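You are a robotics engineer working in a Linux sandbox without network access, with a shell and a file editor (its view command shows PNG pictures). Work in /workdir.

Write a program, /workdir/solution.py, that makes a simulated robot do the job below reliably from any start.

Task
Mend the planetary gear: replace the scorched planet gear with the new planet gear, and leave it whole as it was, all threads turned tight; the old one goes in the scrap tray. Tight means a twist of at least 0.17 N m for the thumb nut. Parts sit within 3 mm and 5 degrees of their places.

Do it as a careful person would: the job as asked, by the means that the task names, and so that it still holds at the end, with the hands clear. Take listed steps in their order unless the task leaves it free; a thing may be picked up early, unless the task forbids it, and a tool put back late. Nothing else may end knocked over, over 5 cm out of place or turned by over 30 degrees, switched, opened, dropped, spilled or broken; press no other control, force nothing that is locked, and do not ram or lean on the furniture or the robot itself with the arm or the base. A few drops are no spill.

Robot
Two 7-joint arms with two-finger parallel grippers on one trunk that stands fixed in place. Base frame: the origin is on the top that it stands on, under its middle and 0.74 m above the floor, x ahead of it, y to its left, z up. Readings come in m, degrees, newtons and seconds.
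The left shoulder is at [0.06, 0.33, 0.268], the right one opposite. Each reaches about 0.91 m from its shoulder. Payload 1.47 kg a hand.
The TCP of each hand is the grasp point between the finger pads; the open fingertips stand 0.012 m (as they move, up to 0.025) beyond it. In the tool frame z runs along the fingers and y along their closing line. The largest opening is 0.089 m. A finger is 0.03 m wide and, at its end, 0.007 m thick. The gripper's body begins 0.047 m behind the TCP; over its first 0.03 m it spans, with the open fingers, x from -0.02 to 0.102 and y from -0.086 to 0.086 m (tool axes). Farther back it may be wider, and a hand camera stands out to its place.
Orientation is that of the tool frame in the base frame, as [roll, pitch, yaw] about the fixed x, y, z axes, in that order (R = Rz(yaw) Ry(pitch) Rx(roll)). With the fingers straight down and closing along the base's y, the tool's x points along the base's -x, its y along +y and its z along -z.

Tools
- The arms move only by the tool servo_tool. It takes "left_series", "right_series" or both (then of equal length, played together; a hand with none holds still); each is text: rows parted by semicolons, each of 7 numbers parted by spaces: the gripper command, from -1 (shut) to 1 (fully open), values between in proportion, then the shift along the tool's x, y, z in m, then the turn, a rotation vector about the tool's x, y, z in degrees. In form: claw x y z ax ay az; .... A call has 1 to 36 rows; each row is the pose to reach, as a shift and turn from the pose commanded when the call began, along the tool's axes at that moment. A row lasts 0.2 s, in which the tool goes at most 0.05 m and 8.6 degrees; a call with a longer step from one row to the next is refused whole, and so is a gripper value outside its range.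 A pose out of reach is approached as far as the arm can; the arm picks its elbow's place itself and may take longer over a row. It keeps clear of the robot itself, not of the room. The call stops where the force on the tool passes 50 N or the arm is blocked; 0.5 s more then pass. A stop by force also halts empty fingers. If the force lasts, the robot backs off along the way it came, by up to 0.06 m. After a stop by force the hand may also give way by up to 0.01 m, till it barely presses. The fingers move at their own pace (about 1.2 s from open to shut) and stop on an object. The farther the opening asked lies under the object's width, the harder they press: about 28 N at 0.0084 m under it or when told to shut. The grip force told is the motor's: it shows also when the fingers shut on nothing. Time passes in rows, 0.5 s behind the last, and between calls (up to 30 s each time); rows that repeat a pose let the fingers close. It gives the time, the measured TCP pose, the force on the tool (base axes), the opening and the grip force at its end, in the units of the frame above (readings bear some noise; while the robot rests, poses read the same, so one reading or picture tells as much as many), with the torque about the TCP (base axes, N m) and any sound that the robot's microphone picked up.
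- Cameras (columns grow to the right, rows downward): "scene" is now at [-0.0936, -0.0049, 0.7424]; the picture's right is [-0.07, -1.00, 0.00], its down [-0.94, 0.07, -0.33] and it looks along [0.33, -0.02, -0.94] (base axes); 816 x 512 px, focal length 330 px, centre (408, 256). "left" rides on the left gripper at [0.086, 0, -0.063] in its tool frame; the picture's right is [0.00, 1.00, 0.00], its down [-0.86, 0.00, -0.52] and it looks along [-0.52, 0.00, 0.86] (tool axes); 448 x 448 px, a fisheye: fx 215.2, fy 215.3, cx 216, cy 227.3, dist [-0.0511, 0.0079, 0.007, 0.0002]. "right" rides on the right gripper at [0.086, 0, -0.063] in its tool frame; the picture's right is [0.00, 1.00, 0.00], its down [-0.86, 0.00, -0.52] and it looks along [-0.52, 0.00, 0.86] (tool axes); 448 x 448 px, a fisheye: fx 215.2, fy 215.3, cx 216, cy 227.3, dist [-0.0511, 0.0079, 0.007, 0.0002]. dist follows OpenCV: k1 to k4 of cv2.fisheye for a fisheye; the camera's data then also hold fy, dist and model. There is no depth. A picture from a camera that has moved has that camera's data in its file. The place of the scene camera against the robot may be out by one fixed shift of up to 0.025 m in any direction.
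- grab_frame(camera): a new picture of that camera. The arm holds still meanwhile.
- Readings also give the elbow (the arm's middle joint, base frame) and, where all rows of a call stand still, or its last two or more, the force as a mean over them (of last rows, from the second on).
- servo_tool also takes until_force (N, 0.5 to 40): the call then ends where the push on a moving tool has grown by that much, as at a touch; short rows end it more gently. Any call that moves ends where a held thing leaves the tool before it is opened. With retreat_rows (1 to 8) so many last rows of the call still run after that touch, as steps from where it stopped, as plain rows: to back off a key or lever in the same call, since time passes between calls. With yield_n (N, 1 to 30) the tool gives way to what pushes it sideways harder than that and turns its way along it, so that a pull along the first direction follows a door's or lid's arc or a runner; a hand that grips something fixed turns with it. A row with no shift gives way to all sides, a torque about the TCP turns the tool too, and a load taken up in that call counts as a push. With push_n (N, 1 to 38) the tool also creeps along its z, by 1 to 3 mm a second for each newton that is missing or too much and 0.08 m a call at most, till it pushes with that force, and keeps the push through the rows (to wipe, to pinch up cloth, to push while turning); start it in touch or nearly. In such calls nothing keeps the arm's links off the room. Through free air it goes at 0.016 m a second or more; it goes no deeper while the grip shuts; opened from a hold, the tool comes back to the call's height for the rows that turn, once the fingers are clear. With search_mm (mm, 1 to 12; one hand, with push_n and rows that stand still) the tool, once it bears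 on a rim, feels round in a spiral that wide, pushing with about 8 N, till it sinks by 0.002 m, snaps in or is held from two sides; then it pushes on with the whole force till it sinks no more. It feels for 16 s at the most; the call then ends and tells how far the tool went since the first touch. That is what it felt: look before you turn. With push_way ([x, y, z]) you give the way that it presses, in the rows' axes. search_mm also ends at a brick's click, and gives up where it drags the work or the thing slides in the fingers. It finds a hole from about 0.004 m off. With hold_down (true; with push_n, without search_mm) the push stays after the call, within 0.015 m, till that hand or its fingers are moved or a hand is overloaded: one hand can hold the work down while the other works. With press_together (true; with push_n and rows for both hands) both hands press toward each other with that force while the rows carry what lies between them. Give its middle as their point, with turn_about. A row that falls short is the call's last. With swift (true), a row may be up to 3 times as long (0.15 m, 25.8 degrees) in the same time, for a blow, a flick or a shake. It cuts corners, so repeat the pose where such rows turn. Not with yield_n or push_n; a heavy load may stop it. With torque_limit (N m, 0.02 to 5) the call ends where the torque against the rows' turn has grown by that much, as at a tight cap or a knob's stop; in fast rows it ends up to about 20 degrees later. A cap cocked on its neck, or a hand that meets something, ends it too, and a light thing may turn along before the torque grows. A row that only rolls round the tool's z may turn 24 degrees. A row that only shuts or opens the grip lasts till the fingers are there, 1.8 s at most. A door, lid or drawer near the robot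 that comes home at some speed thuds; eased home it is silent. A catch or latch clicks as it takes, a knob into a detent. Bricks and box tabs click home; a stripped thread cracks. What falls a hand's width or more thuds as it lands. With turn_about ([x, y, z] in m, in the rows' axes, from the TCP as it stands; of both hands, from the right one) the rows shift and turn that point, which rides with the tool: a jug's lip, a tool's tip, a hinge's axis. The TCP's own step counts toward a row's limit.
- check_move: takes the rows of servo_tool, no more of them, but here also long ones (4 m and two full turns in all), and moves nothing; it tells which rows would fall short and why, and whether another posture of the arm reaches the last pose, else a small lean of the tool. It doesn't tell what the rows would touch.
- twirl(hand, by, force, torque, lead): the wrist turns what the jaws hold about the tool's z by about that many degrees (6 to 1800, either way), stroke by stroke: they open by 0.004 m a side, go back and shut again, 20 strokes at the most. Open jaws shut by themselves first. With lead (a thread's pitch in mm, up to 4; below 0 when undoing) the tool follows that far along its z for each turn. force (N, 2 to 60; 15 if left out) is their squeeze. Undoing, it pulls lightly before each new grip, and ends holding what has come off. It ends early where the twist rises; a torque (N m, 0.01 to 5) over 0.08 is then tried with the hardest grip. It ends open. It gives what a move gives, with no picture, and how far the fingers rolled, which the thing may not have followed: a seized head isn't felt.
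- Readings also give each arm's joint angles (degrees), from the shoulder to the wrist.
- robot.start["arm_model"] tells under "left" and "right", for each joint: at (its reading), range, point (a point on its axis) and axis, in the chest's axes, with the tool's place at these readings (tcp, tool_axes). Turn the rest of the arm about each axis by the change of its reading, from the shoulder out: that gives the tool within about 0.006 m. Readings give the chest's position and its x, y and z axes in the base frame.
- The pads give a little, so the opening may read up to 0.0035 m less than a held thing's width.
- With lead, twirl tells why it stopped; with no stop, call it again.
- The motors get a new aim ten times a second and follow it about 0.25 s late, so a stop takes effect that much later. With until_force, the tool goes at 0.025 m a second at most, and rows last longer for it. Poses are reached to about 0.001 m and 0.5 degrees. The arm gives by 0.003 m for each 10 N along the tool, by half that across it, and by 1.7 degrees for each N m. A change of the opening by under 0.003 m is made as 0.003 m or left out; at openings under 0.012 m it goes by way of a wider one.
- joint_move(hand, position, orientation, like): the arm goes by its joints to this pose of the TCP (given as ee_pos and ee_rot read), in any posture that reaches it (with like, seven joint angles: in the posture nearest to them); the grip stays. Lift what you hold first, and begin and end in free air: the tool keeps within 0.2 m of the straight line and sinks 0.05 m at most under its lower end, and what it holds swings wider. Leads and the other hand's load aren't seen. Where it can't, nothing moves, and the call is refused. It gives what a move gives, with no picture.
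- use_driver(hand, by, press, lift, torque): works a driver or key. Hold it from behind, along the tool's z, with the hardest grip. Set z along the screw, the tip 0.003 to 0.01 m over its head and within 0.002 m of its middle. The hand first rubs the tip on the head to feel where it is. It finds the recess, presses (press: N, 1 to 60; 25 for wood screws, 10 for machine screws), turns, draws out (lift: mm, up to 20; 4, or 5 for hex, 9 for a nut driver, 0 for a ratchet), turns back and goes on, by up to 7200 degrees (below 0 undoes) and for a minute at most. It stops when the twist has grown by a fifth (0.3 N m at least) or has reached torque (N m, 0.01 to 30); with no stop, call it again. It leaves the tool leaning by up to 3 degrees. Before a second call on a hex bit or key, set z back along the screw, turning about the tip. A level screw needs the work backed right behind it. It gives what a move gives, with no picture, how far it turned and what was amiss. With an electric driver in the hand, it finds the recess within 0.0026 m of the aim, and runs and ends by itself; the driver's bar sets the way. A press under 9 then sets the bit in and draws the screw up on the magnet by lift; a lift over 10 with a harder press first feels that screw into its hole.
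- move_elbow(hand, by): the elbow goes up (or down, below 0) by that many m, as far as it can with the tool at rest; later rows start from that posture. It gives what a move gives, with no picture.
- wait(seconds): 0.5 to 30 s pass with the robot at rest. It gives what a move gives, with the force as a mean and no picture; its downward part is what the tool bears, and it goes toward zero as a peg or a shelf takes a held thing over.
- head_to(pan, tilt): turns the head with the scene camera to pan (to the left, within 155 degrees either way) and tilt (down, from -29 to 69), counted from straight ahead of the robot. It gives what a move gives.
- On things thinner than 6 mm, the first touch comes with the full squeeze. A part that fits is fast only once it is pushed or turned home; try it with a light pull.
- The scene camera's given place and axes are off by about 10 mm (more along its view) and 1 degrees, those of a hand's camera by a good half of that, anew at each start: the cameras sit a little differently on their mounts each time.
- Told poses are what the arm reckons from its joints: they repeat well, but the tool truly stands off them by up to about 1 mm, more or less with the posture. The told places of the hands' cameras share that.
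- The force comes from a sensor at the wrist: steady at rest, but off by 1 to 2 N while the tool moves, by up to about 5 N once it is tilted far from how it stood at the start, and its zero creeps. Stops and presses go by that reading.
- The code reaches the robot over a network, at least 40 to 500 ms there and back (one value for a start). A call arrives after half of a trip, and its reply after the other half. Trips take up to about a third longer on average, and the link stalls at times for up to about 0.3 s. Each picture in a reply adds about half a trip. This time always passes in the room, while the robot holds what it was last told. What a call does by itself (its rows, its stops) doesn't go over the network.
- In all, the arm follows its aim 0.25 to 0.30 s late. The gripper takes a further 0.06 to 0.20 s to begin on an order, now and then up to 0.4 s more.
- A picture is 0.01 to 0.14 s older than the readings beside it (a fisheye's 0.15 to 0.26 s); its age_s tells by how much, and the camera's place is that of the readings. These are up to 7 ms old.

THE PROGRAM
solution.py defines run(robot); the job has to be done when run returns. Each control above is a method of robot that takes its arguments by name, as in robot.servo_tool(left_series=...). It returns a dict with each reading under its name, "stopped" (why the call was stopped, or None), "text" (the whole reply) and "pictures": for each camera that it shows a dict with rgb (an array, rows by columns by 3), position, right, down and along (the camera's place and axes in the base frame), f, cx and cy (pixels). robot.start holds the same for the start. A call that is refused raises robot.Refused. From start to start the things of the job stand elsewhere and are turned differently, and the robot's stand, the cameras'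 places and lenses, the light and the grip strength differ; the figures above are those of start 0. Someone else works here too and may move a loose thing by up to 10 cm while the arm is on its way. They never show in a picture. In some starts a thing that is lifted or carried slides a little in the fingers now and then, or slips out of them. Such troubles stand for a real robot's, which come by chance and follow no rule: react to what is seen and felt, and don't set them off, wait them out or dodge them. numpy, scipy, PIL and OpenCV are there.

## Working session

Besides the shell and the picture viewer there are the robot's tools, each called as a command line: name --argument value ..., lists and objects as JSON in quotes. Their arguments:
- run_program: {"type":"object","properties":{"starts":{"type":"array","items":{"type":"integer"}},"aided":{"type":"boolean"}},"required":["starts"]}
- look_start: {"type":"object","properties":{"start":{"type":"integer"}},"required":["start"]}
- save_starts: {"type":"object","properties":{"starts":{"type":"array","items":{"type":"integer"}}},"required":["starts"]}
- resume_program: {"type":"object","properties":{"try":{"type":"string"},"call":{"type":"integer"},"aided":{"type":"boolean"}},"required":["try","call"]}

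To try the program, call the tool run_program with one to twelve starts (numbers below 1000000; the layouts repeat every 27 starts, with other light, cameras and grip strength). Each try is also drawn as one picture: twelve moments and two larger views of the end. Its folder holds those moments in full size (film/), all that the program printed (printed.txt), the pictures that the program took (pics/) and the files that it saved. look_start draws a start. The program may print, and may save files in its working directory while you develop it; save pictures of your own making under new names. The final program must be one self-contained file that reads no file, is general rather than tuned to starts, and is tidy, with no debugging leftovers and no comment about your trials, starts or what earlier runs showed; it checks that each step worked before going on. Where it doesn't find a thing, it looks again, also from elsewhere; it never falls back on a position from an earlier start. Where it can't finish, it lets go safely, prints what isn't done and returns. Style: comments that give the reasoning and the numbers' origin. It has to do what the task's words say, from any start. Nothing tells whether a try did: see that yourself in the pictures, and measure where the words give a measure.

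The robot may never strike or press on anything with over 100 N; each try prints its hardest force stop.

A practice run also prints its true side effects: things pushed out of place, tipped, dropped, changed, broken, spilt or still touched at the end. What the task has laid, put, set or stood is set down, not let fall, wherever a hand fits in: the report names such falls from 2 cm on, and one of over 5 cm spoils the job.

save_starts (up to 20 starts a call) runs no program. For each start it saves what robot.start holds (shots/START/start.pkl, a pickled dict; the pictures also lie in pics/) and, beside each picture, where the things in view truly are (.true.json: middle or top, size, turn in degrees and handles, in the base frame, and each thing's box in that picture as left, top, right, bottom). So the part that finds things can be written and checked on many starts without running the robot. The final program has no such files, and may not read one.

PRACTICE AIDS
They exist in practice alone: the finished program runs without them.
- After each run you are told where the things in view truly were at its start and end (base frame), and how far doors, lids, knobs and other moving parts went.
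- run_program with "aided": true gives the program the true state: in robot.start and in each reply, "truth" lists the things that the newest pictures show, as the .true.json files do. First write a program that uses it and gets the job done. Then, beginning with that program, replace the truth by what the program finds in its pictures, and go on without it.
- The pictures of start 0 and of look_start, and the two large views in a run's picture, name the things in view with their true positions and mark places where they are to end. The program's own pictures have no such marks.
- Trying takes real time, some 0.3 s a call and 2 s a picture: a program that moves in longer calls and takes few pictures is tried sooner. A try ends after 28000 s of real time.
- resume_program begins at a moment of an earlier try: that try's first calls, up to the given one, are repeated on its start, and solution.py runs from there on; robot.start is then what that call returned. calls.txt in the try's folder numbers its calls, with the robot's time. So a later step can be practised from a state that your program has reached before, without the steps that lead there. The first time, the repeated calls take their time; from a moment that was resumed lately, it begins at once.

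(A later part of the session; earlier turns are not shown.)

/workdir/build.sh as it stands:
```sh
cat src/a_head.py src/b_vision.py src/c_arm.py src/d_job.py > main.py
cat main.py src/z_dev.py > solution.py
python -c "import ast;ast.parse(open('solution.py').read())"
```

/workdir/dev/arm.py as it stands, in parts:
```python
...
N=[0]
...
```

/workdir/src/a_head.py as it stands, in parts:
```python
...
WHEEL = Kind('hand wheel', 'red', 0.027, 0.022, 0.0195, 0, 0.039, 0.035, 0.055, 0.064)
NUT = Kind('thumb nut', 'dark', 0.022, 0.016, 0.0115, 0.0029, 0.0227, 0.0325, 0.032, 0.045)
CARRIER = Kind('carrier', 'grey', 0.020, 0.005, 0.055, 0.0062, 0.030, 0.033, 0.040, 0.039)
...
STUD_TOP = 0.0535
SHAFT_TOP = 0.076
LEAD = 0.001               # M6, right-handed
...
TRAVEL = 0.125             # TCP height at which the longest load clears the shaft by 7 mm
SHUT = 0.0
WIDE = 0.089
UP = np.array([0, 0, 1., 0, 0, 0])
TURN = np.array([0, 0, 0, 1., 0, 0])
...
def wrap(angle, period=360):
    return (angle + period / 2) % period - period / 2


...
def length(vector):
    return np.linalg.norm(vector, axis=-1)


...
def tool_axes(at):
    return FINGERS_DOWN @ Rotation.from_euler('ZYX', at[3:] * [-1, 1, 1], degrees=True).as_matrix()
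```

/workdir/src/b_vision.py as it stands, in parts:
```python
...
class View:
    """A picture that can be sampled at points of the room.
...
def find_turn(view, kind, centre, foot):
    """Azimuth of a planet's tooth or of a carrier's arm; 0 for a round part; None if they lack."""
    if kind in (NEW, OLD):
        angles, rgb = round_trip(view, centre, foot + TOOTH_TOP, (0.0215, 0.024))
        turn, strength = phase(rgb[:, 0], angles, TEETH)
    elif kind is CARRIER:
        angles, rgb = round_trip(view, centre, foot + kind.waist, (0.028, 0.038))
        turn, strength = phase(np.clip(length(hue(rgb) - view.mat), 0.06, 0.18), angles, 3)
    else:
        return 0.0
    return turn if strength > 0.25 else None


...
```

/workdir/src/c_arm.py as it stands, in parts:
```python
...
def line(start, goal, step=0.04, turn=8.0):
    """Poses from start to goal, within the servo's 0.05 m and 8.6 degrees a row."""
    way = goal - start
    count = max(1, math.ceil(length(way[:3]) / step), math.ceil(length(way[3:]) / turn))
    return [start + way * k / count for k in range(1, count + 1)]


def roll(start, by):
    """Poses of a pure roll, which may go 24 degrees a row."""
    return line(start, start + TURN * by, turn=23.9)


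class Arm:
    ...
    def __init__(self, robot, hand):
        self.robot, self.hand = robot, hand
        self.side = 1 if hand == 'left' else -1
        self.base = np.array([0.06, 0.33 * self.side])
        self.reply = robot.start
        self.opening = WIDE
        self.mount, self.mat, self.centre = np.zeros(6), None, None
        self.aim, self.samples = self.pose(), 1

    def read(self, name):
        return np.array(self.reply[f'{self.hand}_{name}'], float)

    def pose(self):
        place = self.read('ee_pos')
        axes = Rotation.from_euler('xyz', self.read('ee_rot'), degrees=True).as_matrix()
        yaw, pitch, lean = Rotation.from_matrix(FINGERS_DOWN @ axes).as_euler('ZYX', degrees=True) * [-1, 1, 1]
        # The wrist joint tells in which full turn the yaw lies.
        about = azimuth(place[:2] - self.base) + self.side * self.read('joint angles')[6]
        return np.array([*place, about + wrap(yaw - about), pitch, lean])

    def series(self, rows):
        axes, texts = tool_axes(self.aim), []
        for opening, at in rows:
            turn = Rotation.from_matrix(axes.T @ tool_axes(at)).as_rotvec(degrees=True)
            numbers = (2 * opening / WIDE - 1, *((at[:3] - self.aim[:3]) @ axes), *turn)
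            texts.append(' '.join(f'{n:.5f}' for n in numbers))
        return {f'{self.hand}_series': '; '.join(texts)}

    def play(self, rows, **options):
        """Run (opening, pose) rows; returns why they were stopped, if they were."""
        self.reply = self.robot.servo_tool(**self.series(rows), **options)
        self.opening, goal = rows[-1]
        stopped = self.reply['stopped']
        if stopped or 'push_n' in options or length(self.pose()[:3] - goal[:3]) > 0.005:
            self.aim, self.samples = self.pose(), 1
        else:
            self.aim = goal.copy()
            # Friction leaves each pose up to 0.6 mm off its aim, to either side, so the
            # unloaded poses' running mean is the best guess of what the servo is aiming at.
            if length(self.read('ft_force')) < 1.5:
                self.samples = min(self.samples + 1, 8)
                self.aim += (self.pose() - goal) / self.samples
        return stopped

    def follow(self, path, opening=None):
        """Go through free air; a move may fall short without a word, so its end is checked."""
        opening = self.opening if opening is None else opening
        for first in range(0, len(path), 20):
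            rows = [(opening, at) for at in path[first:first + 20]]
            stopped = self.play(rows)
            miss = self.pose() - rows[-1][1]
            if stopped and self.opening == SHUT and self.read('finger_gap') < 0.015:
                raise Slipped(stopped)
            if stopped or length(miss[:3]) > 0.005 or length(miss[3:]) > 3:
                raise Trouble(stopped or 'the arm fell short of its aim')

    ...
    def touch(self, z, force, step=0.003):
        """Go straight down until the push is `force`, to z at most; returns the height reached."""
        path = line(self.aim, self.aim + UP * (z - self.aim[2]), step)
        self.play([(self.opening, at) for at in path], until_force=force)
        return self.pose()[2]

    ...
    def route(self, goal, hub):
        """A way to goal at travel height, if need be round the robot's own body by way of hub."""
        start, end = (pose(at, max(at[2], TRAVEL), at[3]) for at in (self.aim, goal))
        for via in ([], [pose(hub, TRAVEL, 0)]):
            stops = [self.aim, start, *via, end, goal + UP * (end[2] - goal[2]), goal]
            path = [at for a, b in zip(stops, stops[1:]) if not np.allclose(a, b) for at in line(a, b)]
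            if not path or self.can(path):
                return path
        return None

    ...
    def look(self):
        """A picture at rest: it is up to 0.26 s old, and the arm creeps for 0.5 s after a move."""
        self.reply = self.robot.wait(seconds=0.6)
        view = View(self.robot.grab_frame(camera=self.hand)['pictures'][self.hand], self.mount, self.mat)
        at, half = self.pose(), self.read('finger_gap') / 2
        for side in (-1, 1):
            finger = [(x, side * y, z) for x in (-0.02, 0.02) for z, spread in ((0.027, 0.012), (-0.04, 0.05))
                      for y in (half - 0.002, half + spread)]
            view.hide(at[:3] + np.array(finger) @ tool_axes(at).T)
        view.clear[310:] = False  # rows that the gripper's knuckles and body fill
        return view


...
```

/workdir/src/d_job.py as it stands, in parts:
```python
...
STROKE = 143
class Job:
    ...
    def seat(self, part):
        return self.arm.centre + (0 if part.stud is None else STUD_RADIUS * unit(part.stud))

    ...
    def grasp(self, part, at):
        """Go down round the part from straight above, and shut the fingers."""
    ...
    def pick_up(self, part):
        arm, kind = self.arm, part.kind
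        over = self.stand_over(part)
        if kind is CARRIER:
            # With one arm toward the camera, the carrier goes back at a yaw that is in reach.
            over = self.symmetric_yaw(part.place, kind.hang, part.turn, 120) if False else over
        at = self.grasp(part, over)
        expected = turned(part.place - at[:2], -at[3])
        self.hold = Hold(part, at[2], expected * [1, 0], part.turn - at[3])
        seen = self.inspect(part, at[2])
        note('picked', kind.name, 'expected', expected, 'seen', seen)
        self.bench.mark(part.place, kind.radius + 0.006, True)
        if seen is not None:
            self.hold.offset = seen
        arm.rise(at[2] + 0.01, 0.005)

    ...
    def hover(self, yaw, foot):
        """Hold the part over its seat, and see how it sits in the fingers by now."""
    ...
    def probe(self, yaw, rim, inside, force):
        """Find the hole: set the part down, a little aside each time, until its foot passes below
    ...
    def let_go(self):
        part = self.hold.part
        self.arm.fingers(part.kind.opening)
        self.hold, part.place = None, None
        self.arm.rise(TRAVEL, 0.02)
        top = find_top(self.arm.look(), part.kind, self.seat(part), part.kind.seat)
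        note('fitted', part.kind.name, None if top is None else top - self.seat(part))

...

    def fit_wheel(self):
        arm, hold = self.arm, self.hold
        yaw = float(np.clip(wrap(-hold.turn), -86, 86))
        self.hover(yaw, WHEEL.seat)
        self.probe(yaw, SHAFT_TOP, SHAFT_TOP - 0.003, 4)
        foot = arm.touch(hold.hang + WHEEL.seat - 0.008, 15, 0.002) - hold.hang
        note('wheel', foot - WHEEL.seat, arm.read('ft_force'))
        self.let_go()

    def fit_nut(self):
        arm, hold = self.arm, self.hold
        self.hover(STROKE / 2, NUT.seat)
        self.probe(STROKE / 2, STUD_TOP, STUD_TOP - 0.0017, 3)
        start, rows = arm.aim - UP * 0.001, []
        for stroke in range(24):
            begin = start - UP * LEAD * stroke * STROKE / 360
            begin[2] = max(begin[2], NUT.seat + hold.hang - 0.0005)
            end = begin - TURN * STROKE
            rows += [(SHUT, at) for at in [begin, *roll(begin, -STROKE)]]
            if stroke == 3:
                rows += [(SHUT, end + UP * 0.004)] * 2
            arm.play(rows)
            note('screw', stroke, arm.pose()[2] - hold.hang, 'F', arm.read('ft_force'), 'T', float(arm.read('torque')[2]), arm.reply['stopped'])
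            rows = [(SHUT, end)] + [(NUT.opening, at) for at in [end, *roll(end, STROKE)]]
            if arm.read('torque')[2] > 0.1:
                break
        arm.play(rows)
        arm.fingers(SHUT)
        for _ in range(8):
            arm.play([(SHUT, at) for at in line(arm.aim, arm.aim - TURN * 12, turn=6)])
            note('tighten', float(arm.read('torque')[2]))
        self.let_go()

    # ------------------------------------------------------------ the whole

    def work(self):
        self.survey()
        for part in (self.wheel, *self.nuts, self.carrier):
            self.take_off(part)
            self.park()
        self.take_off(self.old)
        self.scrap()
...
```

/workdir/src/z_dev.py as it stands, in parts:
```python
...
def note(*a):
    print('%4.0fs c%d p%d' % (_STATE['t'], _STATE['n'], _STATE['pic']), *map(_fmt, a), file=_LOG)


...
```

```bash
cd /workdir; cat > dev/ed.py <<'E'
def sub(path,old,new,count=1):
    s=open(path).read(); assert s.count(old)>=1,(path,old[:60]); assert count!=1 or s.count(old)==1,('many',old[:60]); open(path,'w').write(s.replace(old,new))
def between(path,a,b,new):
    s=open(path).read(); i=s.index(a); j=s.index(b,i+1); open(path,'w').write(s[:i]+new+s[j:])
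A,B,C,D='src/a_head.py','src/b_vision.py','src/c_arm.py','src/d_job.py'
E
python - <<'E'
import sys; sys.path.insert(0,'dev')
from ed import *
sub(C,"""        self.aim, self.samples = self.pose(), 1

    def read""","""        self.aim, self.samples = self.pose(), 1
        self.lens = (robot.start['pictures'][hand]['position'] - self.aim[:3]) @ tool_axes(self.aim)

    def read""")
between(C,"    def play(self","    def follow",'''    def play(self, rows, **options):
        """Run (opening, pose) rows; returns why they were stopped, if they were."""
        self.reply = self.robot.servo_tool(**self.series(rows), **options)
        self.opening, goal = rows[-1]
        stopped, at, force = self.reply['stopped'], self.pose(), self.read('ft_force')
        if 'push_n' in options:
            # A push leaves the aim below the tool by the arm's give.
            self.aim = goal + UP * (at[2] - GIVE * force[2] - goal[2])
        elif stopped and options:
            # A touch leaves the aim on the rows' line, as far along as the tool got.
            self.aim = np.where(abs(goal - self.aim) > 1e-5, at, goal)
        elif stopped or length(at[:3] - goal[:3]) > 0.005:
            self.aim, self.samples = at, 1
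        else:
            self.aim = goal.copy()
            # Friction leaves each pose up to 0.6 mm off its aim, to either side, so the
            # unloaded poses' running mean is the best guess of what the servo is aiming at.
            if length(force) < 1.5:
                self.samples = min(self.samples + 1, 8)
                self.aim += (at - goal) / self.samples
        return stopped

''')
sub(A,"SHUT = 0.0\n","GIVE = 0.0003              # of the arm along the tool, for each newton\nSHUT = 0.0\n")
between(C,"        start, end = (pose(at","            path = [at for a, b",'''        start, end = (at + UP * max(TRAVEL - at[2], 0) for at in (self.aim, goal))
        for via in ([], [pose(hub, TRAVEL, 0)]):
            stops = [self.aim, start, *via, end, goal]
''')
between(C,"        view = View(self.robot.grab_frame","        for side in (-1, 1):",'''        at, half = self.pose(), self.read('finger_gap') / 2
        picture = self.robot.grab_frame(camera=self.hand)['pictures'][self.hand]
        # The told camera place and the told tool pose disagree by 1 mm; it is the tool that is moved.
        view = View(dict(picture, position=at[:3] + tool_axes(at) @ self.lens), self.mount, self.mat)
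''')
between(D,"    def fit_wheel","    # ------------------------------------------------------------ the whole",'''    def fit_wheel(self):
        """The wheel snaps onto the shaft at about 18 N."""
        arm, hold = self.arm, self.hold
        yaw = float(np.clip(wrap(-hold.turn), -86, 86))
        self.hover(yaw, WHEEL.seat)
        self.probe(yaw, SHAFT_TOP, SHAFT_TOP - 0.003, 4)
        arm.touch(hold.hang + WHEEL.seat - 0.003, 4)
        for force in (25, 34):
            arm.play([(SHUT, arm.aim)] * 12, push_n=force)
            snapped, foot = 'snap' in arm.reply['text'], arm.pose()[2] - hold.hang
            note('wheel', snapped, foot - WHEEL.seat, arm.read('ft_force'))
            arm.play([(SHUT, arm.aim + UP * GIVE * arm.read('ft_force')[2])] * 2)
            if snapped:
                break
        self.let_go()

    def fit_nut(self):
        arm, hold = self.arm, self.hold
        self.hover(STROKE / 2, NUT.seat)
        self.probe(STROKE / 2, STUD_TOP, STUD_TOP - 0.0017, 3)
        # 1 mm too deep is a push of 3 N, which makes the thread catch.
        begin = arm.aim - UP * 0.001
        lowest = NUT.seat + hold.hang
        for stroke in range(24):
            path = line(begin, begin - TURN * STROKE, turn=23.9 if stroke < 11 else 10)
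            stopped = arm.play([(SHUT, at) for at in [begin, *path]], **({} if stroke < 11 else {'torque_limit': 0.16}))
            note('screw', stroke, arm.pose()[2] - hold.hang, 'F', arm.read('ft_force'), 'T', float(arm.read('torque')[2]), arm.aim[3], bool(stopped))
            if stroke == 3:
                arm.play([(SHUT, arm.aim + UP * 0.004)] * 2)
                note('pull', arm.read('ft_force'))
                arm.play([(SHUT, arm.aim - UP * 0.004)])
            begin = pose(self.seat(hold.part), max(begin[2] - LEAD * STROKE / 360, lowest), STROKE / 2)
            back = [arm.aim, *roll(arm.aim, begin[3] - arm.aim[3]), begin]
            arm.play([(NUT.opening, at) for at in back] + [(SHUT, begin)])
            if stopped and self.tighten():
                break
        self.let_go()

    def tighten(self):
        """Turn on in steps of 4 degrees (0.04 N m each) until the twist is safely over 0.17 N m."""
        arm, twists = self.arm, []
        for _ in range(30):
            arm.play([(SHUT, arm.aim - TURN * 4)])
            twists.append(float(arm.read('torque')[2]))
            if len(twists) >= 3 and np.mean(twists[-3:]) > 0.25:
                break
        note('tighten', ' '.join('%.2f' % t for t in twists))
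        return np.mean(twists[-3:]) > 0.25 or np.mean(twists[-15:]) > 0.14

''')
between(D,"        if kind is CARRIER:\n            # With one arm","        at = self.grasp(part, over)","")
E
sh build.sh
```

```text
(no output)
```

run_program --starts '[0,1,2,3,4,5,7,8,9,10,11,12]' --aided true

```text
start 0: the program ran to its end; ended at 969 s after 561 calls; force stops 0; side effects: none; picture: runs/018_start0/film.png
truly, at the start (base frame, m): ring gear middle [0.145, -0.035, 0.022], turned -180.0 degrees; planet gear middle [0.1, -0.035, 0.026], turned -170.0 degrees; planet gear middle [0.168, -0.074, 0.026], turned -50.0 degrees; planet gear middle [0.268, 0.085, 0.012], turned 5.0 degrees; sun gear middle [0.145, -0.035, 0.045], turned -180.0 degrees; planet carrier middle [0.134, -0.035, 0.049], turned 90.0 degrees; thumb nut middle [0.1, -0.035, 0.056], turned 90.0 degrees; thumb nut middle [0.167, -0.074, 0.056], turned 90.0 degrees; thumb nut middle [0.168, 0.004, 0.056], turned 90.0 degrees; hand wheel middle [0.145, -0.035, 0.078], turned -180.0 degrees; scorched planet gear middle [0.167, 0.004, 0.026], turned 70.0 degrees; scrap top [0.22, 0.24, 0.004], turned 90.0 degrees; scrap tray middle [0.22, 0.24, 0.012], turned 90.0 degrees
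truly, at the end (base frame, m): ring gear middle [0.145, -0.035, 0.022], turned -180.0 degrees; planet gear middle [0.1, -0.035, 0.026], turned -170.0 degrees; planet gear middle [0.167, -0.074, 0.026], turned -50.0 degrees; planet gear middle [0.168, 0.004, 0.026], turned 70.0 degrees; sun gear middle [0.145, -0.035, 0.045], turned -180.0 degrees; planet carrier middle [0.134, -0.035, 0.049], turned 90.0 degrees; thumb nut middle [0.1, -0.035, 0.056], turned -178.0 degrees; thumb nut middle [0.167, -0.074, 0.056], turned -173.0 degrees; thumb nut middle [0.167, 0.004, 0.056], turned -171.0 degrees; hand wheel middle [0.145, -0.035, 0.078], turned -180.0 degrees; scorched planet gear middle [0.222, 0.241, 0.016], turned 10.0 degrees; scrap top [0.22, 0.24, 0.004], turned 90.0 degrees; wheel middle [0.206, -0.86, 0.025], turned 180.0 degrees; spacer middle [0.195, -0.79, 0.027], turned 90.0 degrees; wheel chock middle [0.205, -0.86, 0.004], turned 90.0 degrees; gear motor middle [0.285, -0.857, 0.01], turned -90.0 degrees

start 1: the program ran to its end; ended at 471 s after 247 calls; force stops 0; side effects: none; picture: runs/018_start1/film.png
truly, at the start (base frame, m): ring gear middle [0.145, 0.065, 0.022], turned -180.0 degrees; planet gear middle [0.1, 0.065, 0.026], turned -170.0 degrees; planet gear middle [0.168, 0.026, 0.026], turned -50.0 degrees; planet gear middle [0.2, 0.224, 0.012], turned -124.0 degrees; sun gear middle [0.145, 0.065, 0.045], turned -180.0 degrees; planet carrier middle [0.134, 0.065, 0.049], turned 90.0 degrees; thumb nut middle [0.1, 0.065, 0.056], turned 90.0 degrees; thumb nut middle [0.167, 0.026, 0.056], turned 90.0 degrees; thumb nut middle [0.168, 0.104, 0.056], turned 90.0 degrees; hand wheel middle [0.145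, 0.065, 0.078], turned -180.0 degrees; scorched planet gear middle [0.167, 0.104, 0.026], turned 70.0 degrees; scrap top [0.22, 0.34, 0.004], turned 90.0 degrees; scrap tray middle [0.22, 0.34, 0.012], turned 90.0 degrees
truly, at the end (base frame, m): ring gear middle [0.145, 0.065, 0.022], turned -180.0 degrees; bronze bush middle [0.1, 0.065, 0.025], turned 90.0 degrees; planet gear middle [0.1, 0.065, 0.026], turned -170.0 degrees; bronze bush middle [0.167, 0.026, 0.026], turned 89.0 degrees; planet gear middle [0.167, 0.026, 0.026], turned -50.0 degrees; bronze bush middle [0.168, 0.104, 0.026], turned 91.0 degrees; planet gear middle [0.2, 0.224, 0.012], turned -124.0 degrees; sun gear middle [0.145, 0.065, 0.045], turned 179.0 degrees; planet carrier middle [0.231, -0.093, 0.01], turned 30.0 degrees; thumb nut middle [0.285, 0.005, 0.011], turned 165.0 degrees; thumb nut middle [0.281, 0.137, 0.011], turned 154.0 degrees; thumb nut middle [0.285, 0.065, 0.011], turned 149.0 degrees; hand wheel middle [0.144, -0.087, 0.014], turned -180.0 degrees; scorched planet gear middle [0.168, 0.104, 0.026], turned 71.0 degrees; scrap top [0.22, 0.34, 0.004], turned 90.0 degrees; scrap tray middle [0.22, 0.34, 0.012], turned 90.0 degrees
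CRASH Slipped('stopped in row 6 (right hand): the held thing left the tool; the commanded pose is now the measured one')

start 2: the program ran to its end; ended at 477 s after 368 calls; force stops 0; side effects: none; picture: runs/018_start2/film.png
truly, at the start (base frame, m): ring gear middle [0.145, 0.065, 0.022], turned -180.0 degrees; planet gear middle [0.1, 0.065, 0.026], turned -170.0 degrees; planet gear middle [0.168, 0.026, 0.026], turned -50.0 degrees; planet gear middle [0.215, 0.207, 0.012], turned 66.0 degrees; sun gear middle [0.145, 0.065, 0.045], turned -180.0 degrees; planet carrier middle [0.134, 0.065, 0.049], turned 90.0 degrees; thumb nut middle [0.1, 0.065, 0.056], turned 90.0 degrees; thumb nut middle [0.167, 0.026, 0.056], turned 90.0 degrees; thumb nut middle [0.168, 0.104, 0.056], turned 90.0 degrees; hand wheel middle [0.145, 0.065, 0.078], turned -180.0 degrees; scorched planet gear middle [0.167, 0.104, 0.026], turned 70.0 degrees; scrap top [0.22, 0.34, 0.004], turned 90.0 degrees; scrap tray middle [0.22, 0.34, 0.012], turned 90.0 degrees
truly, at the end (base frame, m): ring gear middle [0.145, 0.065, 0.022], turned -180.0 degrees; planet gear middle [0.1, 0.065, 0.026], turned -170.0 degrees; bronze bush middle [0.167, 0.026, 0.026], turned 89.0 degrees; planet gear middle [0.168, 0.026, 0.026], turned -50.0 degrees; bronze bush middle [0.167, 0.104, 0.026], turned 91.0 degrees; planet gear middle [0.215, 0.207, 0.012], turned 66.0 degrees; sun gear middle [0.145, 0.065, 0.045], turned -180.0 degrees; planet carrier middle [0.231, -0.112, 0.01], turned 150.0 degrees; thumb nut middle [0.286, 0.126, 0.011], turned 154.0 degrees; thumb nut middle [0.285, -0.004, 0.011], turned 149.0 degrees; thumb nut middle [0.284, 0.065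, 0.011], turned 150.0 degrees; hand wheel middle [0.145, -0.087, 0.014], turned 179.0 degrees; scorched planet gear middle [0.231, 0.342, 0.016], turned 13.0 degrees; scrap top [0.22, 0.34, 0.004], turned 90.0 degrees; scrap tray middle [0.22, 0.34, 0.012], turned 90.0 degrees; vacuum gauge middle [0.09, 0.91, 0.018], turned 90.0 degrees
CRASH OutOfReach('no way leads there')

start 3: the program ran to its end; ended at 565 s after 294 calls; force stops 0; side effects: none; picture: runs/018_start3/film.png
truly, at the start (base frame, m): ring gear middle [0.145, -0.035, 0.022], turned -180.0 degrees; planet gear middle [0.1, -0.035, 0.026], turned -170.0 degrees; planet gear middle [0.168, -0.074, 0.026], turned -50.0 degrees; planet gear middle [0.05, 0.123, 0.012], turned -21.0 degrees; sun gear middle [0.145, -0.035, 0.045], turned -180.0 degrees; planet carrier middle [0.134, -0.035, 0.049], turned 90.0 degrees; thumb nut middle [0.1, -0.035, 0.056], turned 90.0 degrees; thumb nut middle [0.167, -0.074, 0.056], turned 90.0 degrees; thumb nut middle [0.168, 0.004, 0.056], turned 90.0 degrees; hand wheel middle [0.145, -0.035, 0.078], turned -180.0 degrees; scorched planet gear middle [0.167, 0.004, 0.026], turned 70.0 degrees; scrap top [0.22, 0.24, 0.004], turned 90.0 degrees; scrap tray middle [0.22, 0.24, 0.012], turned 90.0 degrees
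truly, at the end (base frame, m): ring gear middle [0.145, -0.035, 0.022], turned -180.0 degrees; bronze bush middle [0.1, -0.035, 0.026], turned 90.0 degrees; planet gear middle [0.1, -0.035, 0.026], turned -171.0 degrees; bronze bush middle [0.168, -0.074, 0.026], turned 89.0 degrees; planet gear middle [0.168, -0.074, 0.026], turned -51.0 degrees; planet gear middle [0.167, 0.003, 0.04], turned 39.0 degrees; sun gear middle [0.145, -0.035, 0.045], turned -179.0 degrees; planet carrier middle [0.284, 0.091, 0.01], turned 149.0 degrees; thumb nut middle [0.205, -0.175, 0.011], turned 164.0 degrees; thumb nut middle [0.285, -0.095, 0.011], turned 150.0 degrees; thumb nut middle [0.286, -0.035, 0.011], turned 148.0 degrees; hand wheel middle [0.146, 0.117, 0.014], turned 180.0 degrees; scorched planet gear middle [0.224, 0.241, 0.016], turned 9.0 degrees; scrap top [0.22, 0.24, 0.004], turned 90.0 degrees; scrap tray middle [0.22, 0.24, 0.012], turned 90.0 degrees; leaflet middle [-0.192, -0.034, 0.133], turned 86.0 degrees
CRASH Slipped('the new planet has left the fingers')

start 4: the program ran to its end; ended at 973 s after 553 calls; force stops 0; side effects: none; picture: runs/018_start4/film.png
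truly, at the start (base frame, m): ring gear middle [0.155, 0.035, 0.022], turned 0.0 degrees; planet gear middle [0.2, 0.035, 0.026], turned 10.0 degrees; planet gear middle [0.133, 0.074, 0.026], turned 130.0 degrees; planet gear middle [0.097, -0.091, 0.012], turned -69.0 degrees; sun gear middle [0.155, 0.035, 0.045], turned 0.0 degrees; planet carrier middle [0.166, 0.035, 0.049], turned -90.0 degrees; thumb nut middle [0.2, 0.035, 0.056], turned -90.0 degrees; thumb nut middle [0.133, 0.074, 0.056], turned -90.0 degrees; thumb nut middle [0.132, -0.004, 0.056], turned -90.0 degrees; hand wheel middle [0.155, 0.035, 0.078], turned 0.0 degrees; scorched planet gear middle [0.132, -0.004, 0.026], turned -110.0 degrees; scrap top [0.104, -0.211, 0.004], turned -169.0 degrees; leaflet middle [0.436, 0.068, 0.133], turned -106.0 degrees; scrap tray middle [0.104, -0.211, 0.012], turned -169.0 degrees
truly, at the end (base frame, m): ring gear middle [0.155, 0.035, 0.022], turned 0.0 degrees; planet gear middle [0.2, 0.035, 0.026], turned 10.0 degrees; planet gear middle [0.132, 0.074, 0.026], turned 130.0 degrees; planet gear middle [0.133, -0.004, 0.026], turned -70.0 degrees; sun gear middle [0.155, 0.035, 0.045], turned 1.0 degrees; planet carrier middle [0.167, 0.035, 0.049], turned -90.0 degrees; thumb nut middle [0.2, 0.035, 0.056], turned -13.0 degrees; thumb nut middle [0.133, 0.074, 0.056], turned 16.0 degrees; thumb nut middle [0.132, -0.004, 0.056], turned 12.0 degrees; hand wheel middle [0.155, 0.035, 0.078], turned 0.0 degrees; scorched planet gear middle [0.107, -0.212, 0.016], turned -126.0 degrees; scrap top [0.104, -0.211, 0.004], turned -169.0 degrees; leaflet middle [0.418, -0.935, 0.133], turned -90.0 degrees; vacuum gauge middle [0.21, -0.81, 0.018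], turned -90.0 degrees; wheel middle [0.095, 0.86, 0.025], turned 0.0 degrees; spacer middle [0.105, 0.79, 0.027], turned -90.0 degrees

start 5: the program ran to its end; ended at 1155 s after 597 calls; force stops 0; side effects: none; picture: runs/018_start5/film.png
truly, at the start (base frame, m): ring gear middle [0.145, -0.085, 0.022], turned -180.0 degrees; planet gear middle [0.1, -0.085, 0.026], turned -170.0 degrees; planet gear middle [0.168, -0.124, 0.026], turned -50.0 degrees; planet gear middle [0.18, 0.079, 0.012], turned 97.0 degrees; sun gear middle [0.145, -0.085, 0.045], turned -180.0 degrees; planet carrier middle [0.134, -0.085, 0.049], turned 90.0 degrees; thumb nut middle [0.1, -0.085, 0.056], turned 90.0 degrees; thumb nut middle [0.167, -0.124, 0.056], turned 90.0 degrees; thumb nut middle [0.168, -0.046, 0.056], turned 90.0 degrees; hand wheel middle [0.145, -0.085, 0.078], turned -180.0 degrees; scorched planet gear middle [0.167, -0.046, 0.026], turned 70.0 degrees; scrap top [0.22, 0.19, 0.004], turned 90.0 degrees; scrap tray middle [0.22, 0.19, 0.012], turned 90.0 degrees
truly, at the end (base frame, m): ring gear middle [0.145, -0.085, 0.022], turned -180.0 degrees; planet gear middle [0.1, -0.085, 0.026], turned -170.0 degrees; planet gear middle [0.167, -0.124, 0.026], turned -50.0 degrees; planet gear middle [0.168, -0.046, 0.026], turned 150.0 degrees; sun gear middle [0.145, -0.085, 0.045], turned 180.0 degrees; planet carrier middle [0.151, -0.094, 0.049], turned -150.0 degrees; thumb nut middle [0.1, -0.085, 0.056], turned -172.0 degrees; thumb nut middle [0.168, -0.124, 0.056], turned -174.0 degrees; thumb nut middle [0.167, -0.046, 0.056], turned 170.0 degrees; hand wheel middle [0.145, -0.085, 0.078], turned 179.0 degrees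; scorched planet gear middle [0.223, 0.191, 0.016], turned 10.0 degrees; scrap top [0.22, 0.19, 0.004], turned 90.0 degrees; wheel middle [0.206, -0.91, 0.025], turned 180.0 degrees; spacer middle [0.195, -0.84, 0.027], turned 90.0 degrees; spacer middle [0.195, -0.8, 0.027], turned 90.0 degrees; spacer middle [0.195, -0.76, 0.027], turned 90.0 degrees

start 7: the program ran to its end; ended at 1036 s after 556 calls; force stops 0; side effects: none; picture: runs/018_start7/film.png
truly, at the start (base frame, m): ring gear middle [0.145, -0.035, 0.022], turned -180.0 degrees; planet gear middle [0.1, -0.035, 0.026], turned -170.0 degrees; planet gear middle [0.168, -0.074, 0.026], turned -50.0 degrees; planet gear middle [0.07, 0.156, 0.012], turned -170.0 degrees; sun gear middle [0.145, -0.035, 0.045], turned -180.0 degrees; planet carrier middle [0.134, -0.035, 0.049], turned 90.0 degrees; thumb nut middle [0.1, -0.035, 0.056], turned 90.0 degrees; thumb nut middle [0.167, -0.074, 0.056], turned 90.0 degrees; thumb nut middle [0.168, 0.004, 0.056], turned 90.0 degrees; hand wheel middle [0.145, -0.035, 0.078], turned -180.0 degrees; scorched planet gear middle [0.167, 0.004, 0.026], turned 70.0 degrees; scrap top [0.288, 0.141, 0.004], turned 57.0 degrees; scrap tray middle [0.288, 0.141, 0.012], turned 57.0 degrees
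truly, at the end (base frame, m): ring gear middle [0.145, -0.035, 0.022], turned -180.0 degrees; planet gear middle [0.1, -0.035, 0.026], turned -170.0 degrees; planet gear middle [0.168, -0.074, 0.026], turned -51.0 degrees; planet gear middle [0.167, 0.004, 0.026], turned -110.0 degrees; sun gear middle [0.145, -0.035, 0.045], turned -180.0 degrees; planet carrier middle [0.134, -0.035, 0.049], turned 90.0 degrees; thumb nut middle [0.1, -0.035, 0.056], turned -162.0 degrees; thumb nut middle [0.167, -0.074, 0.056], turned -166.0 degrees; thumb nut middle [0.167, 0.004, 0.056], turned -164.0 degrees; hand wheel middle [0.145, -0.035, 0.078], turned -180.0 degrees; scorched planet gear middle [0.289, 0.142, 0.016], turned 10.0 degrees; scrap top [0.288, 0.141, 0.004], turned 57.0 degrees; wheel middle [0.206, -0.86, 0.025], turned 180.0 degrees; spacer middle [0.195, -0.79, 0.027], turned 90.0 degrees; wheel chock middle [0.205, -0.86, 0.004], turned 90.0 degrees; gear motor middle [0.285, -0.857, 0.01], turned -90.0 degrees

start 8: the program ran to its end; ended at 979 s after 559 calls; force stops 0; side effects: none; picture: runs/018_start8/film.png
truly, at the start (base frame, m): ring gear middle [0.155, 0.035, 0.022], turned 0.0 degrees; planet gear middle [0.2, 0.035, 0.026], turned 10.0 degrees; planet gear middle [0.132, 0.074, 0.026], turned 130.0 degrees; planet gear middle [0.182, -0.222, 0.012], turned 122.0 degrees; sun gear middle [0.155, 0.035, 0.045], turned 0.0 degrees; planet carrier middle [0.166, 0.035, 0.049], turned -90.0 degrees; thumb nut middle [0.2, 0.035, 0.056], turned -90.0 degrees; thumb nut middle [0.133, 0.074, 0.056], turned -90.0 degrees; thumb nut middle [0.132, -0.004, 0.056], turned -90.0 degrees; hand wheel middle [0.155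, 0.035, 0.078], turned 0.0 degrees; scorched planet gear middle [0.133, -0.004, 0.026], turned -110.0 degrees; scrap top [0.015, -0.151, 0.004], turned 177.0 degrees; leaflet middle [0.368, 0.099, 0.133], turned -88.0 degrees
truly, at the end (base frame, m): ring gear middle [0.155, 0.035, 0.022], turned 0.0 degrees; planet gear middle [0.2, 0.035, 0.026], turned 10.0 degrees; planet gear middle [0.132, 0.074, 0.026], turned 130.0 degrees; planet gear middle [0.133, -0.004, 0.026], turned 171.0 degrees; sun gear middle [0.155, 0.035, 0.045], turned 0.0 degrees; planet carrier middle [0.167, 0.035, 0.049], turned -90.0 degrees; thumb nut middle [0.2, 0.035, 0.056], turned 9.0 degrees; thumb nut middle [0.133, 0.074, 0.056], turned -29.0 degrees; thumb nut middle [0.133, -0.004, 0.056], turned -75.0 degrees; hand wheel middle [0.155, 0.035, 0.078], turned 0.0 degrees; scorched planet gear middle [0.021, -0.151, 0.016], turned -170.0 degrees; scrap top [0.015, -0.151, 0.004], turned 177.0 degrees; leaflet middle [0.419, -0.935, 0.133], turned -90.0 degrees; vacuum gauge middle [0.21, -0.81, 0.018], turned -90.0 degrees; wheel middle [0.094, 0.86, 0.025], turned 0.0 degrees; gauge stand middle [0.21, -0.81, 0.005], turned -90.0 degrees

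start 9: the program ran to its end; ended at 1000 s after 569 calls; force stops 0; side effects: none; picture: runs/018_start9/film.png
truly, at the start (base frame, m): ring gear middle [0.155, 0.035, 0.022], turned 0.0 degrees; planet gear middle [0.2, 0.035, 0.026], turned 10.0 degrees; planet gear middle [0.132, 0.074, 0.026], turned 130.0 degrees; planet gear middle [0.177, -0.119, 0.012], turned -37.0 degrees; sun gear middle [0.155, 0.035, 0.045], turned 0.0 degrees; planet carrier middle [0.166, 0.035, 0.049], turned -90.0 degrees; thumb nut middle [0.2, 0.035, 0.056], turned -90.0 degrees; thumb nut middle [0.133, 0.074, 0.056], turned -90.0 degrees; thumb nut middle [0.132, -0.004, 0.056], turned -90.0 degrees; hand wheel middle [0.155, 0.035, 0.078], turned 0.0 degrees; scorched planet gear middle [0.133, -0.004, 0.026], turned -110.0 degrees; scrap top [0.033, -0.184, 0.004], turned -98.0 degrees; leaflet middle [0.459, -0.041, 0.133], turned -84.0 degrees
truly, at the end (base frame, m): ring gear middle [0.155, 0.035, 0.022], turned 0.0 degrees; planet gear middle [0.2, 0.035, 0.026], turned 10.0 degrees; planet gear middle [0.133, 0.074, 0.026], turned 130.0 degrees; planet gear middle [0.133, -0.004, 0.026], turned 30.0 degrees; sun gear middle [0.155, 0.035, 0.045], turned 1.0 degrees; planet carrier middle [0.167, 0.035, 0.049], turned -90.0 degrees; thumb nut middle [0.2, 0.035, 0.056], turned -146.0 degrees; thumb nut middle [0.133, 0.074, 0.056], turned 13.0 degrees; thumb nut middle [0.133, -0.004, 0.056], turned 9.0 degrees; hand wheel middle [0.155, 0.035, 0.078], turned 10.0 degrees; scorched planet gear middle [0.038, -0.184, 0.016], turned -170.0 degrees; scrap top [0.033, -0.184, 0.004], turned -98.0 degrees; leaflet middle [0.419, -0.935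, 0.133], turned -90.0 degrees; vacuum gauge middle [0.21, -0.81, 0.018], turned -90.0 degrees; wheel middle [0.094, 0.86, 0.025], turned 0.0 degrees; spacer middle [0.105, 0.79, 0.027], turned -90.0 degrees

start 10: the program ran to its end; ended at 1007 s after 527 calls; force stops 0; side effects: none; picture: runs/018_start10/film.png
truly, at the start (base frame, m): ring gear middle [0.145, 0.015, 0.022], turned -180.0 degrees; planet gear middle [0.1, 0.015, 0.026], turned -170.0 degrees; planet gear middle [0.168, -0.024, 0.026], turned -50.0 degrees; planet gear middle [0.292, 0.029, 0.012], turned 80.0 degrees; sun gear middle [0.145, 0.015, 0.045], turned -180.0 degrees; planet carrier middle [0.134, 0.015, 0.049], turned 90.0 degrees; thumb nut middle [0.1, 0.015, 0.056], turned 90.0 degrees; thumb nut middle [0.167, -0.024, 0.056], turned 90.0 degrees; thumb nut middle [0.168, 0.054, 0.056], turned 90.0 degrees; hand wheel middle [0.145, 0.015, 0.078], turned -180.0 degrees; scorched planet gear middle [0.167, 0.054, 0.026], turned 70.0 degrees; scrap top [0.175, 0.186, 0.004], turned -78.0 degrees; scrap tray middle [0.175, 0.186, 0.012], turned -78.0 degrees
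truly, at the end (base frame, m): ring gear middle [0.145, 0.015, 0.022], turned -180.0 degrees; planet gear middle [0.1, 0.015, 0.026], turned -170.0 degrees; planet gear middle [0.167, -0.024, 0.026], turned -50.0 degrees; planet gear middle [0.167, 0.054, 0.026], turned 149.0 degrees; sun gear middle [0.145, 0.015, 0.045], turned -179.0 degrees; planet carrier middle [0.151, 0.025, 0.049], turned -30.0 degrees; thumb nut middle [0.1, 0.015, 0.056], turned -159.0 degrees; thumb nut middle [-0.002, -0.123, 0.011], turned 127.0 degrees; thumb nut middle [0.167, 0.054, 0.056], turned -169.0 degrees; hand wheel middle [0.146, -0.137, 0.014], turned 180.0 degrees; scorched planet gear middle [0.177, 0.186, 0.016], turned 11.0 degrees; scrap top [0.175, 0.186, 0.004], turned -78.0 degrees; scrap tray middle [0.175, 0.186, 0.012], turned -78.0 degrees; adapter disc middle [0.29, 0.85, 0.007], turned 110.0 degrees; gripper plate middle [0.185, 0.79, 0.024], turned 94.0 degrees; leaflet middle [-0.21, 0.02, 0.133], turned 91.0 degrees
CRASH OutOfReach('no way leads there')

start 11: the program ran to its end; ended at 996 s after 574 calls; force stops 0; side effects: none; picture: runs/018_start11/film.png
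truly, at the start (base frame, m): ring gear middle [0.155, 0.035, 0.022], turned 0.0 degrees; planet gear middle [0.2, 0.035, 0.026], turned 10.0 degrees; planet gear middle [0.133, 0.074, 0.026], turned 130.0 degrees; planet gear middle [0.158, -0.159, 0.012], turned -86.0 degrees; sun gear middle [0.155, 0.035, 0.045], turned 0.0 degrees; planet carrier middle [0.166, 0.035, 0.049], turned -90.0 degrees; thumb nut middle [0.2, 0.035, 0.056], turned -90.0 degrees; thumb nut middle [0.133, 0.074, 0.056], turned -90.0 degrees; thumb nut middle [0.132, -0.004, 0.056], turned -90.0 degrees; hand wheel middle [0.155, 0.035, 0.078], turned 0.0 degrees; scorched planet gear middle [0.132, -0.004, 0.026], turned -110.0 degrees; scrap top [0.007, -0.138, 0.004], turned -97.0 degrees; leaflet middle [0.467, -0.005, 0.133], turned -102.0 degrees
truly, at the end (base frame, m): ring gear middle [0.155, 0.035, 0.022], turned 0.0 degrees; planet gear middle [0.2, 0.035, 0.026], turned 10.0 degrees; planet gear middle [0.133, 0.074, 0.026], turned 130.0 degrees; planet gear middle [0.132, -0.004, 0.026], turned -30.0 degrees; sun gear middle [0.155, 0.035, 0.045], turned 0.0 degrees; planet carrier middle [0.167, 0.035, 0.049], turned -90.0 degrees; thumb nut middle [0.2, 0.035, 0.056], turned 25.0 degrees; thumb nut middle [0.133, 0.074, 0.056], turned 11.0 degrees; thumb nut middle [0.133, -0.004, 0.056], turned 32.0 degrees; hand wheel middle [0.155, 0.035, 0.078], turned 1.0 degrees; scorched planet gear middle [0.01, -0.139, 0.016], turned -169.0 degrees; scrap top [0.007, -0.138, 0.004], turned -97.0 degrees; leaflet middle [0.418, -0.935, 0.133], turned -90.0 degrees; vacuum gauge middle [0.21, -0.81, 0.018], turned -90.0 degrees; gauge stand middle [0.21, -0.81, 0.005],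 turned -90.0 degrees; leaflet middle [0.449, 0.995, 0.133], turned -90.0 degrees

start 12: the program ran to its end; ended at 1000 s after 571 calls; force stops 0; side effects: none; picture: runs/018_start12/film.png
truly, at the start (base frame, m): ring gear middle [0.145, -0.085, 0.022], turned -180.0 degrees; planet gear middle [0.1, -0.085, 0.026], turned -170.0 degrees; planet gear middle [0.168, -0.124, 0.026], turned -50.0 degrees; planet gear middle [0.245, 0.072, 0.012], turned -49.0 degrees; sun gear middle [0.145, -0.085, 0.045], turned -180.0 degrees; planet carrier middle [0.134, -0.085, 0.049], turned 90.0 degrees; thumb nut middle [0.1, -0.085, 0.056], turned 90.0 degrees; thumb nut middle [0.167, -0.124, 0.056], turned 90.0 degrees; thumb nut middle [0.168, -0.046, 0.056], turned 90.0 degrees; hand wheel middle [0.145, -0.085, 0.078], turned -180.0 degrees; scorched planet gear middle [0.167, -0.046, 0.026], turned 70.0 degrees; scrap top [0.22, 0.19, 0.004], turned 90.0 degrees; scrap tray middle [0.22, 0.19, 0.012], turned 90.0 degrees
truly, at the end (base frame, m): ring gear middle [0.145, -0.085, 0.022], turned -180.0 degrees; planet gear middle [0.1, -0.085, 0.026], turned -170.0 degrees; planet gear middle [0.167, -0.124, 0.026], turned -50.0 degrees; planet gear middle [0.167, -0.046, 0.026], turned 11.0 degrees; sun gear middle [0.145, -0.085, 0.045], turned 180.0 degrees; planet carrier middle [0.133, -0.085, 0.049], turned 90.0 degrees; thumb nut middle [0.1, -0.085, 0.056], turned -176.0 degrees; thumb nut middle [0.167, -0.124, 0.056], turned -146.0 degrees; thumb nut middle [0.167, -0.046, 0.056], turned -163.0 degrees; hand wheel middle [0.145, -0.085, 0.078], turned -180.0 degrees; scorched planet gear middle [0.222, 0.192, 0.016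], turned 11.0 degrees; scrap top [0.22, 0.19, 0.004], turned 90.0 degrees; wheel middle [0.206, -0.91, 0.025], turned 180.0 degrees; spacer middle [0.195, -0.84, 0.027], turned 90.0 degrees; spacer middle [0.195, -0.8, 0.027], turned 90.0 degrees; spacer middle [0.195, -0.76, 0.027], turned 90.0 degrees
```

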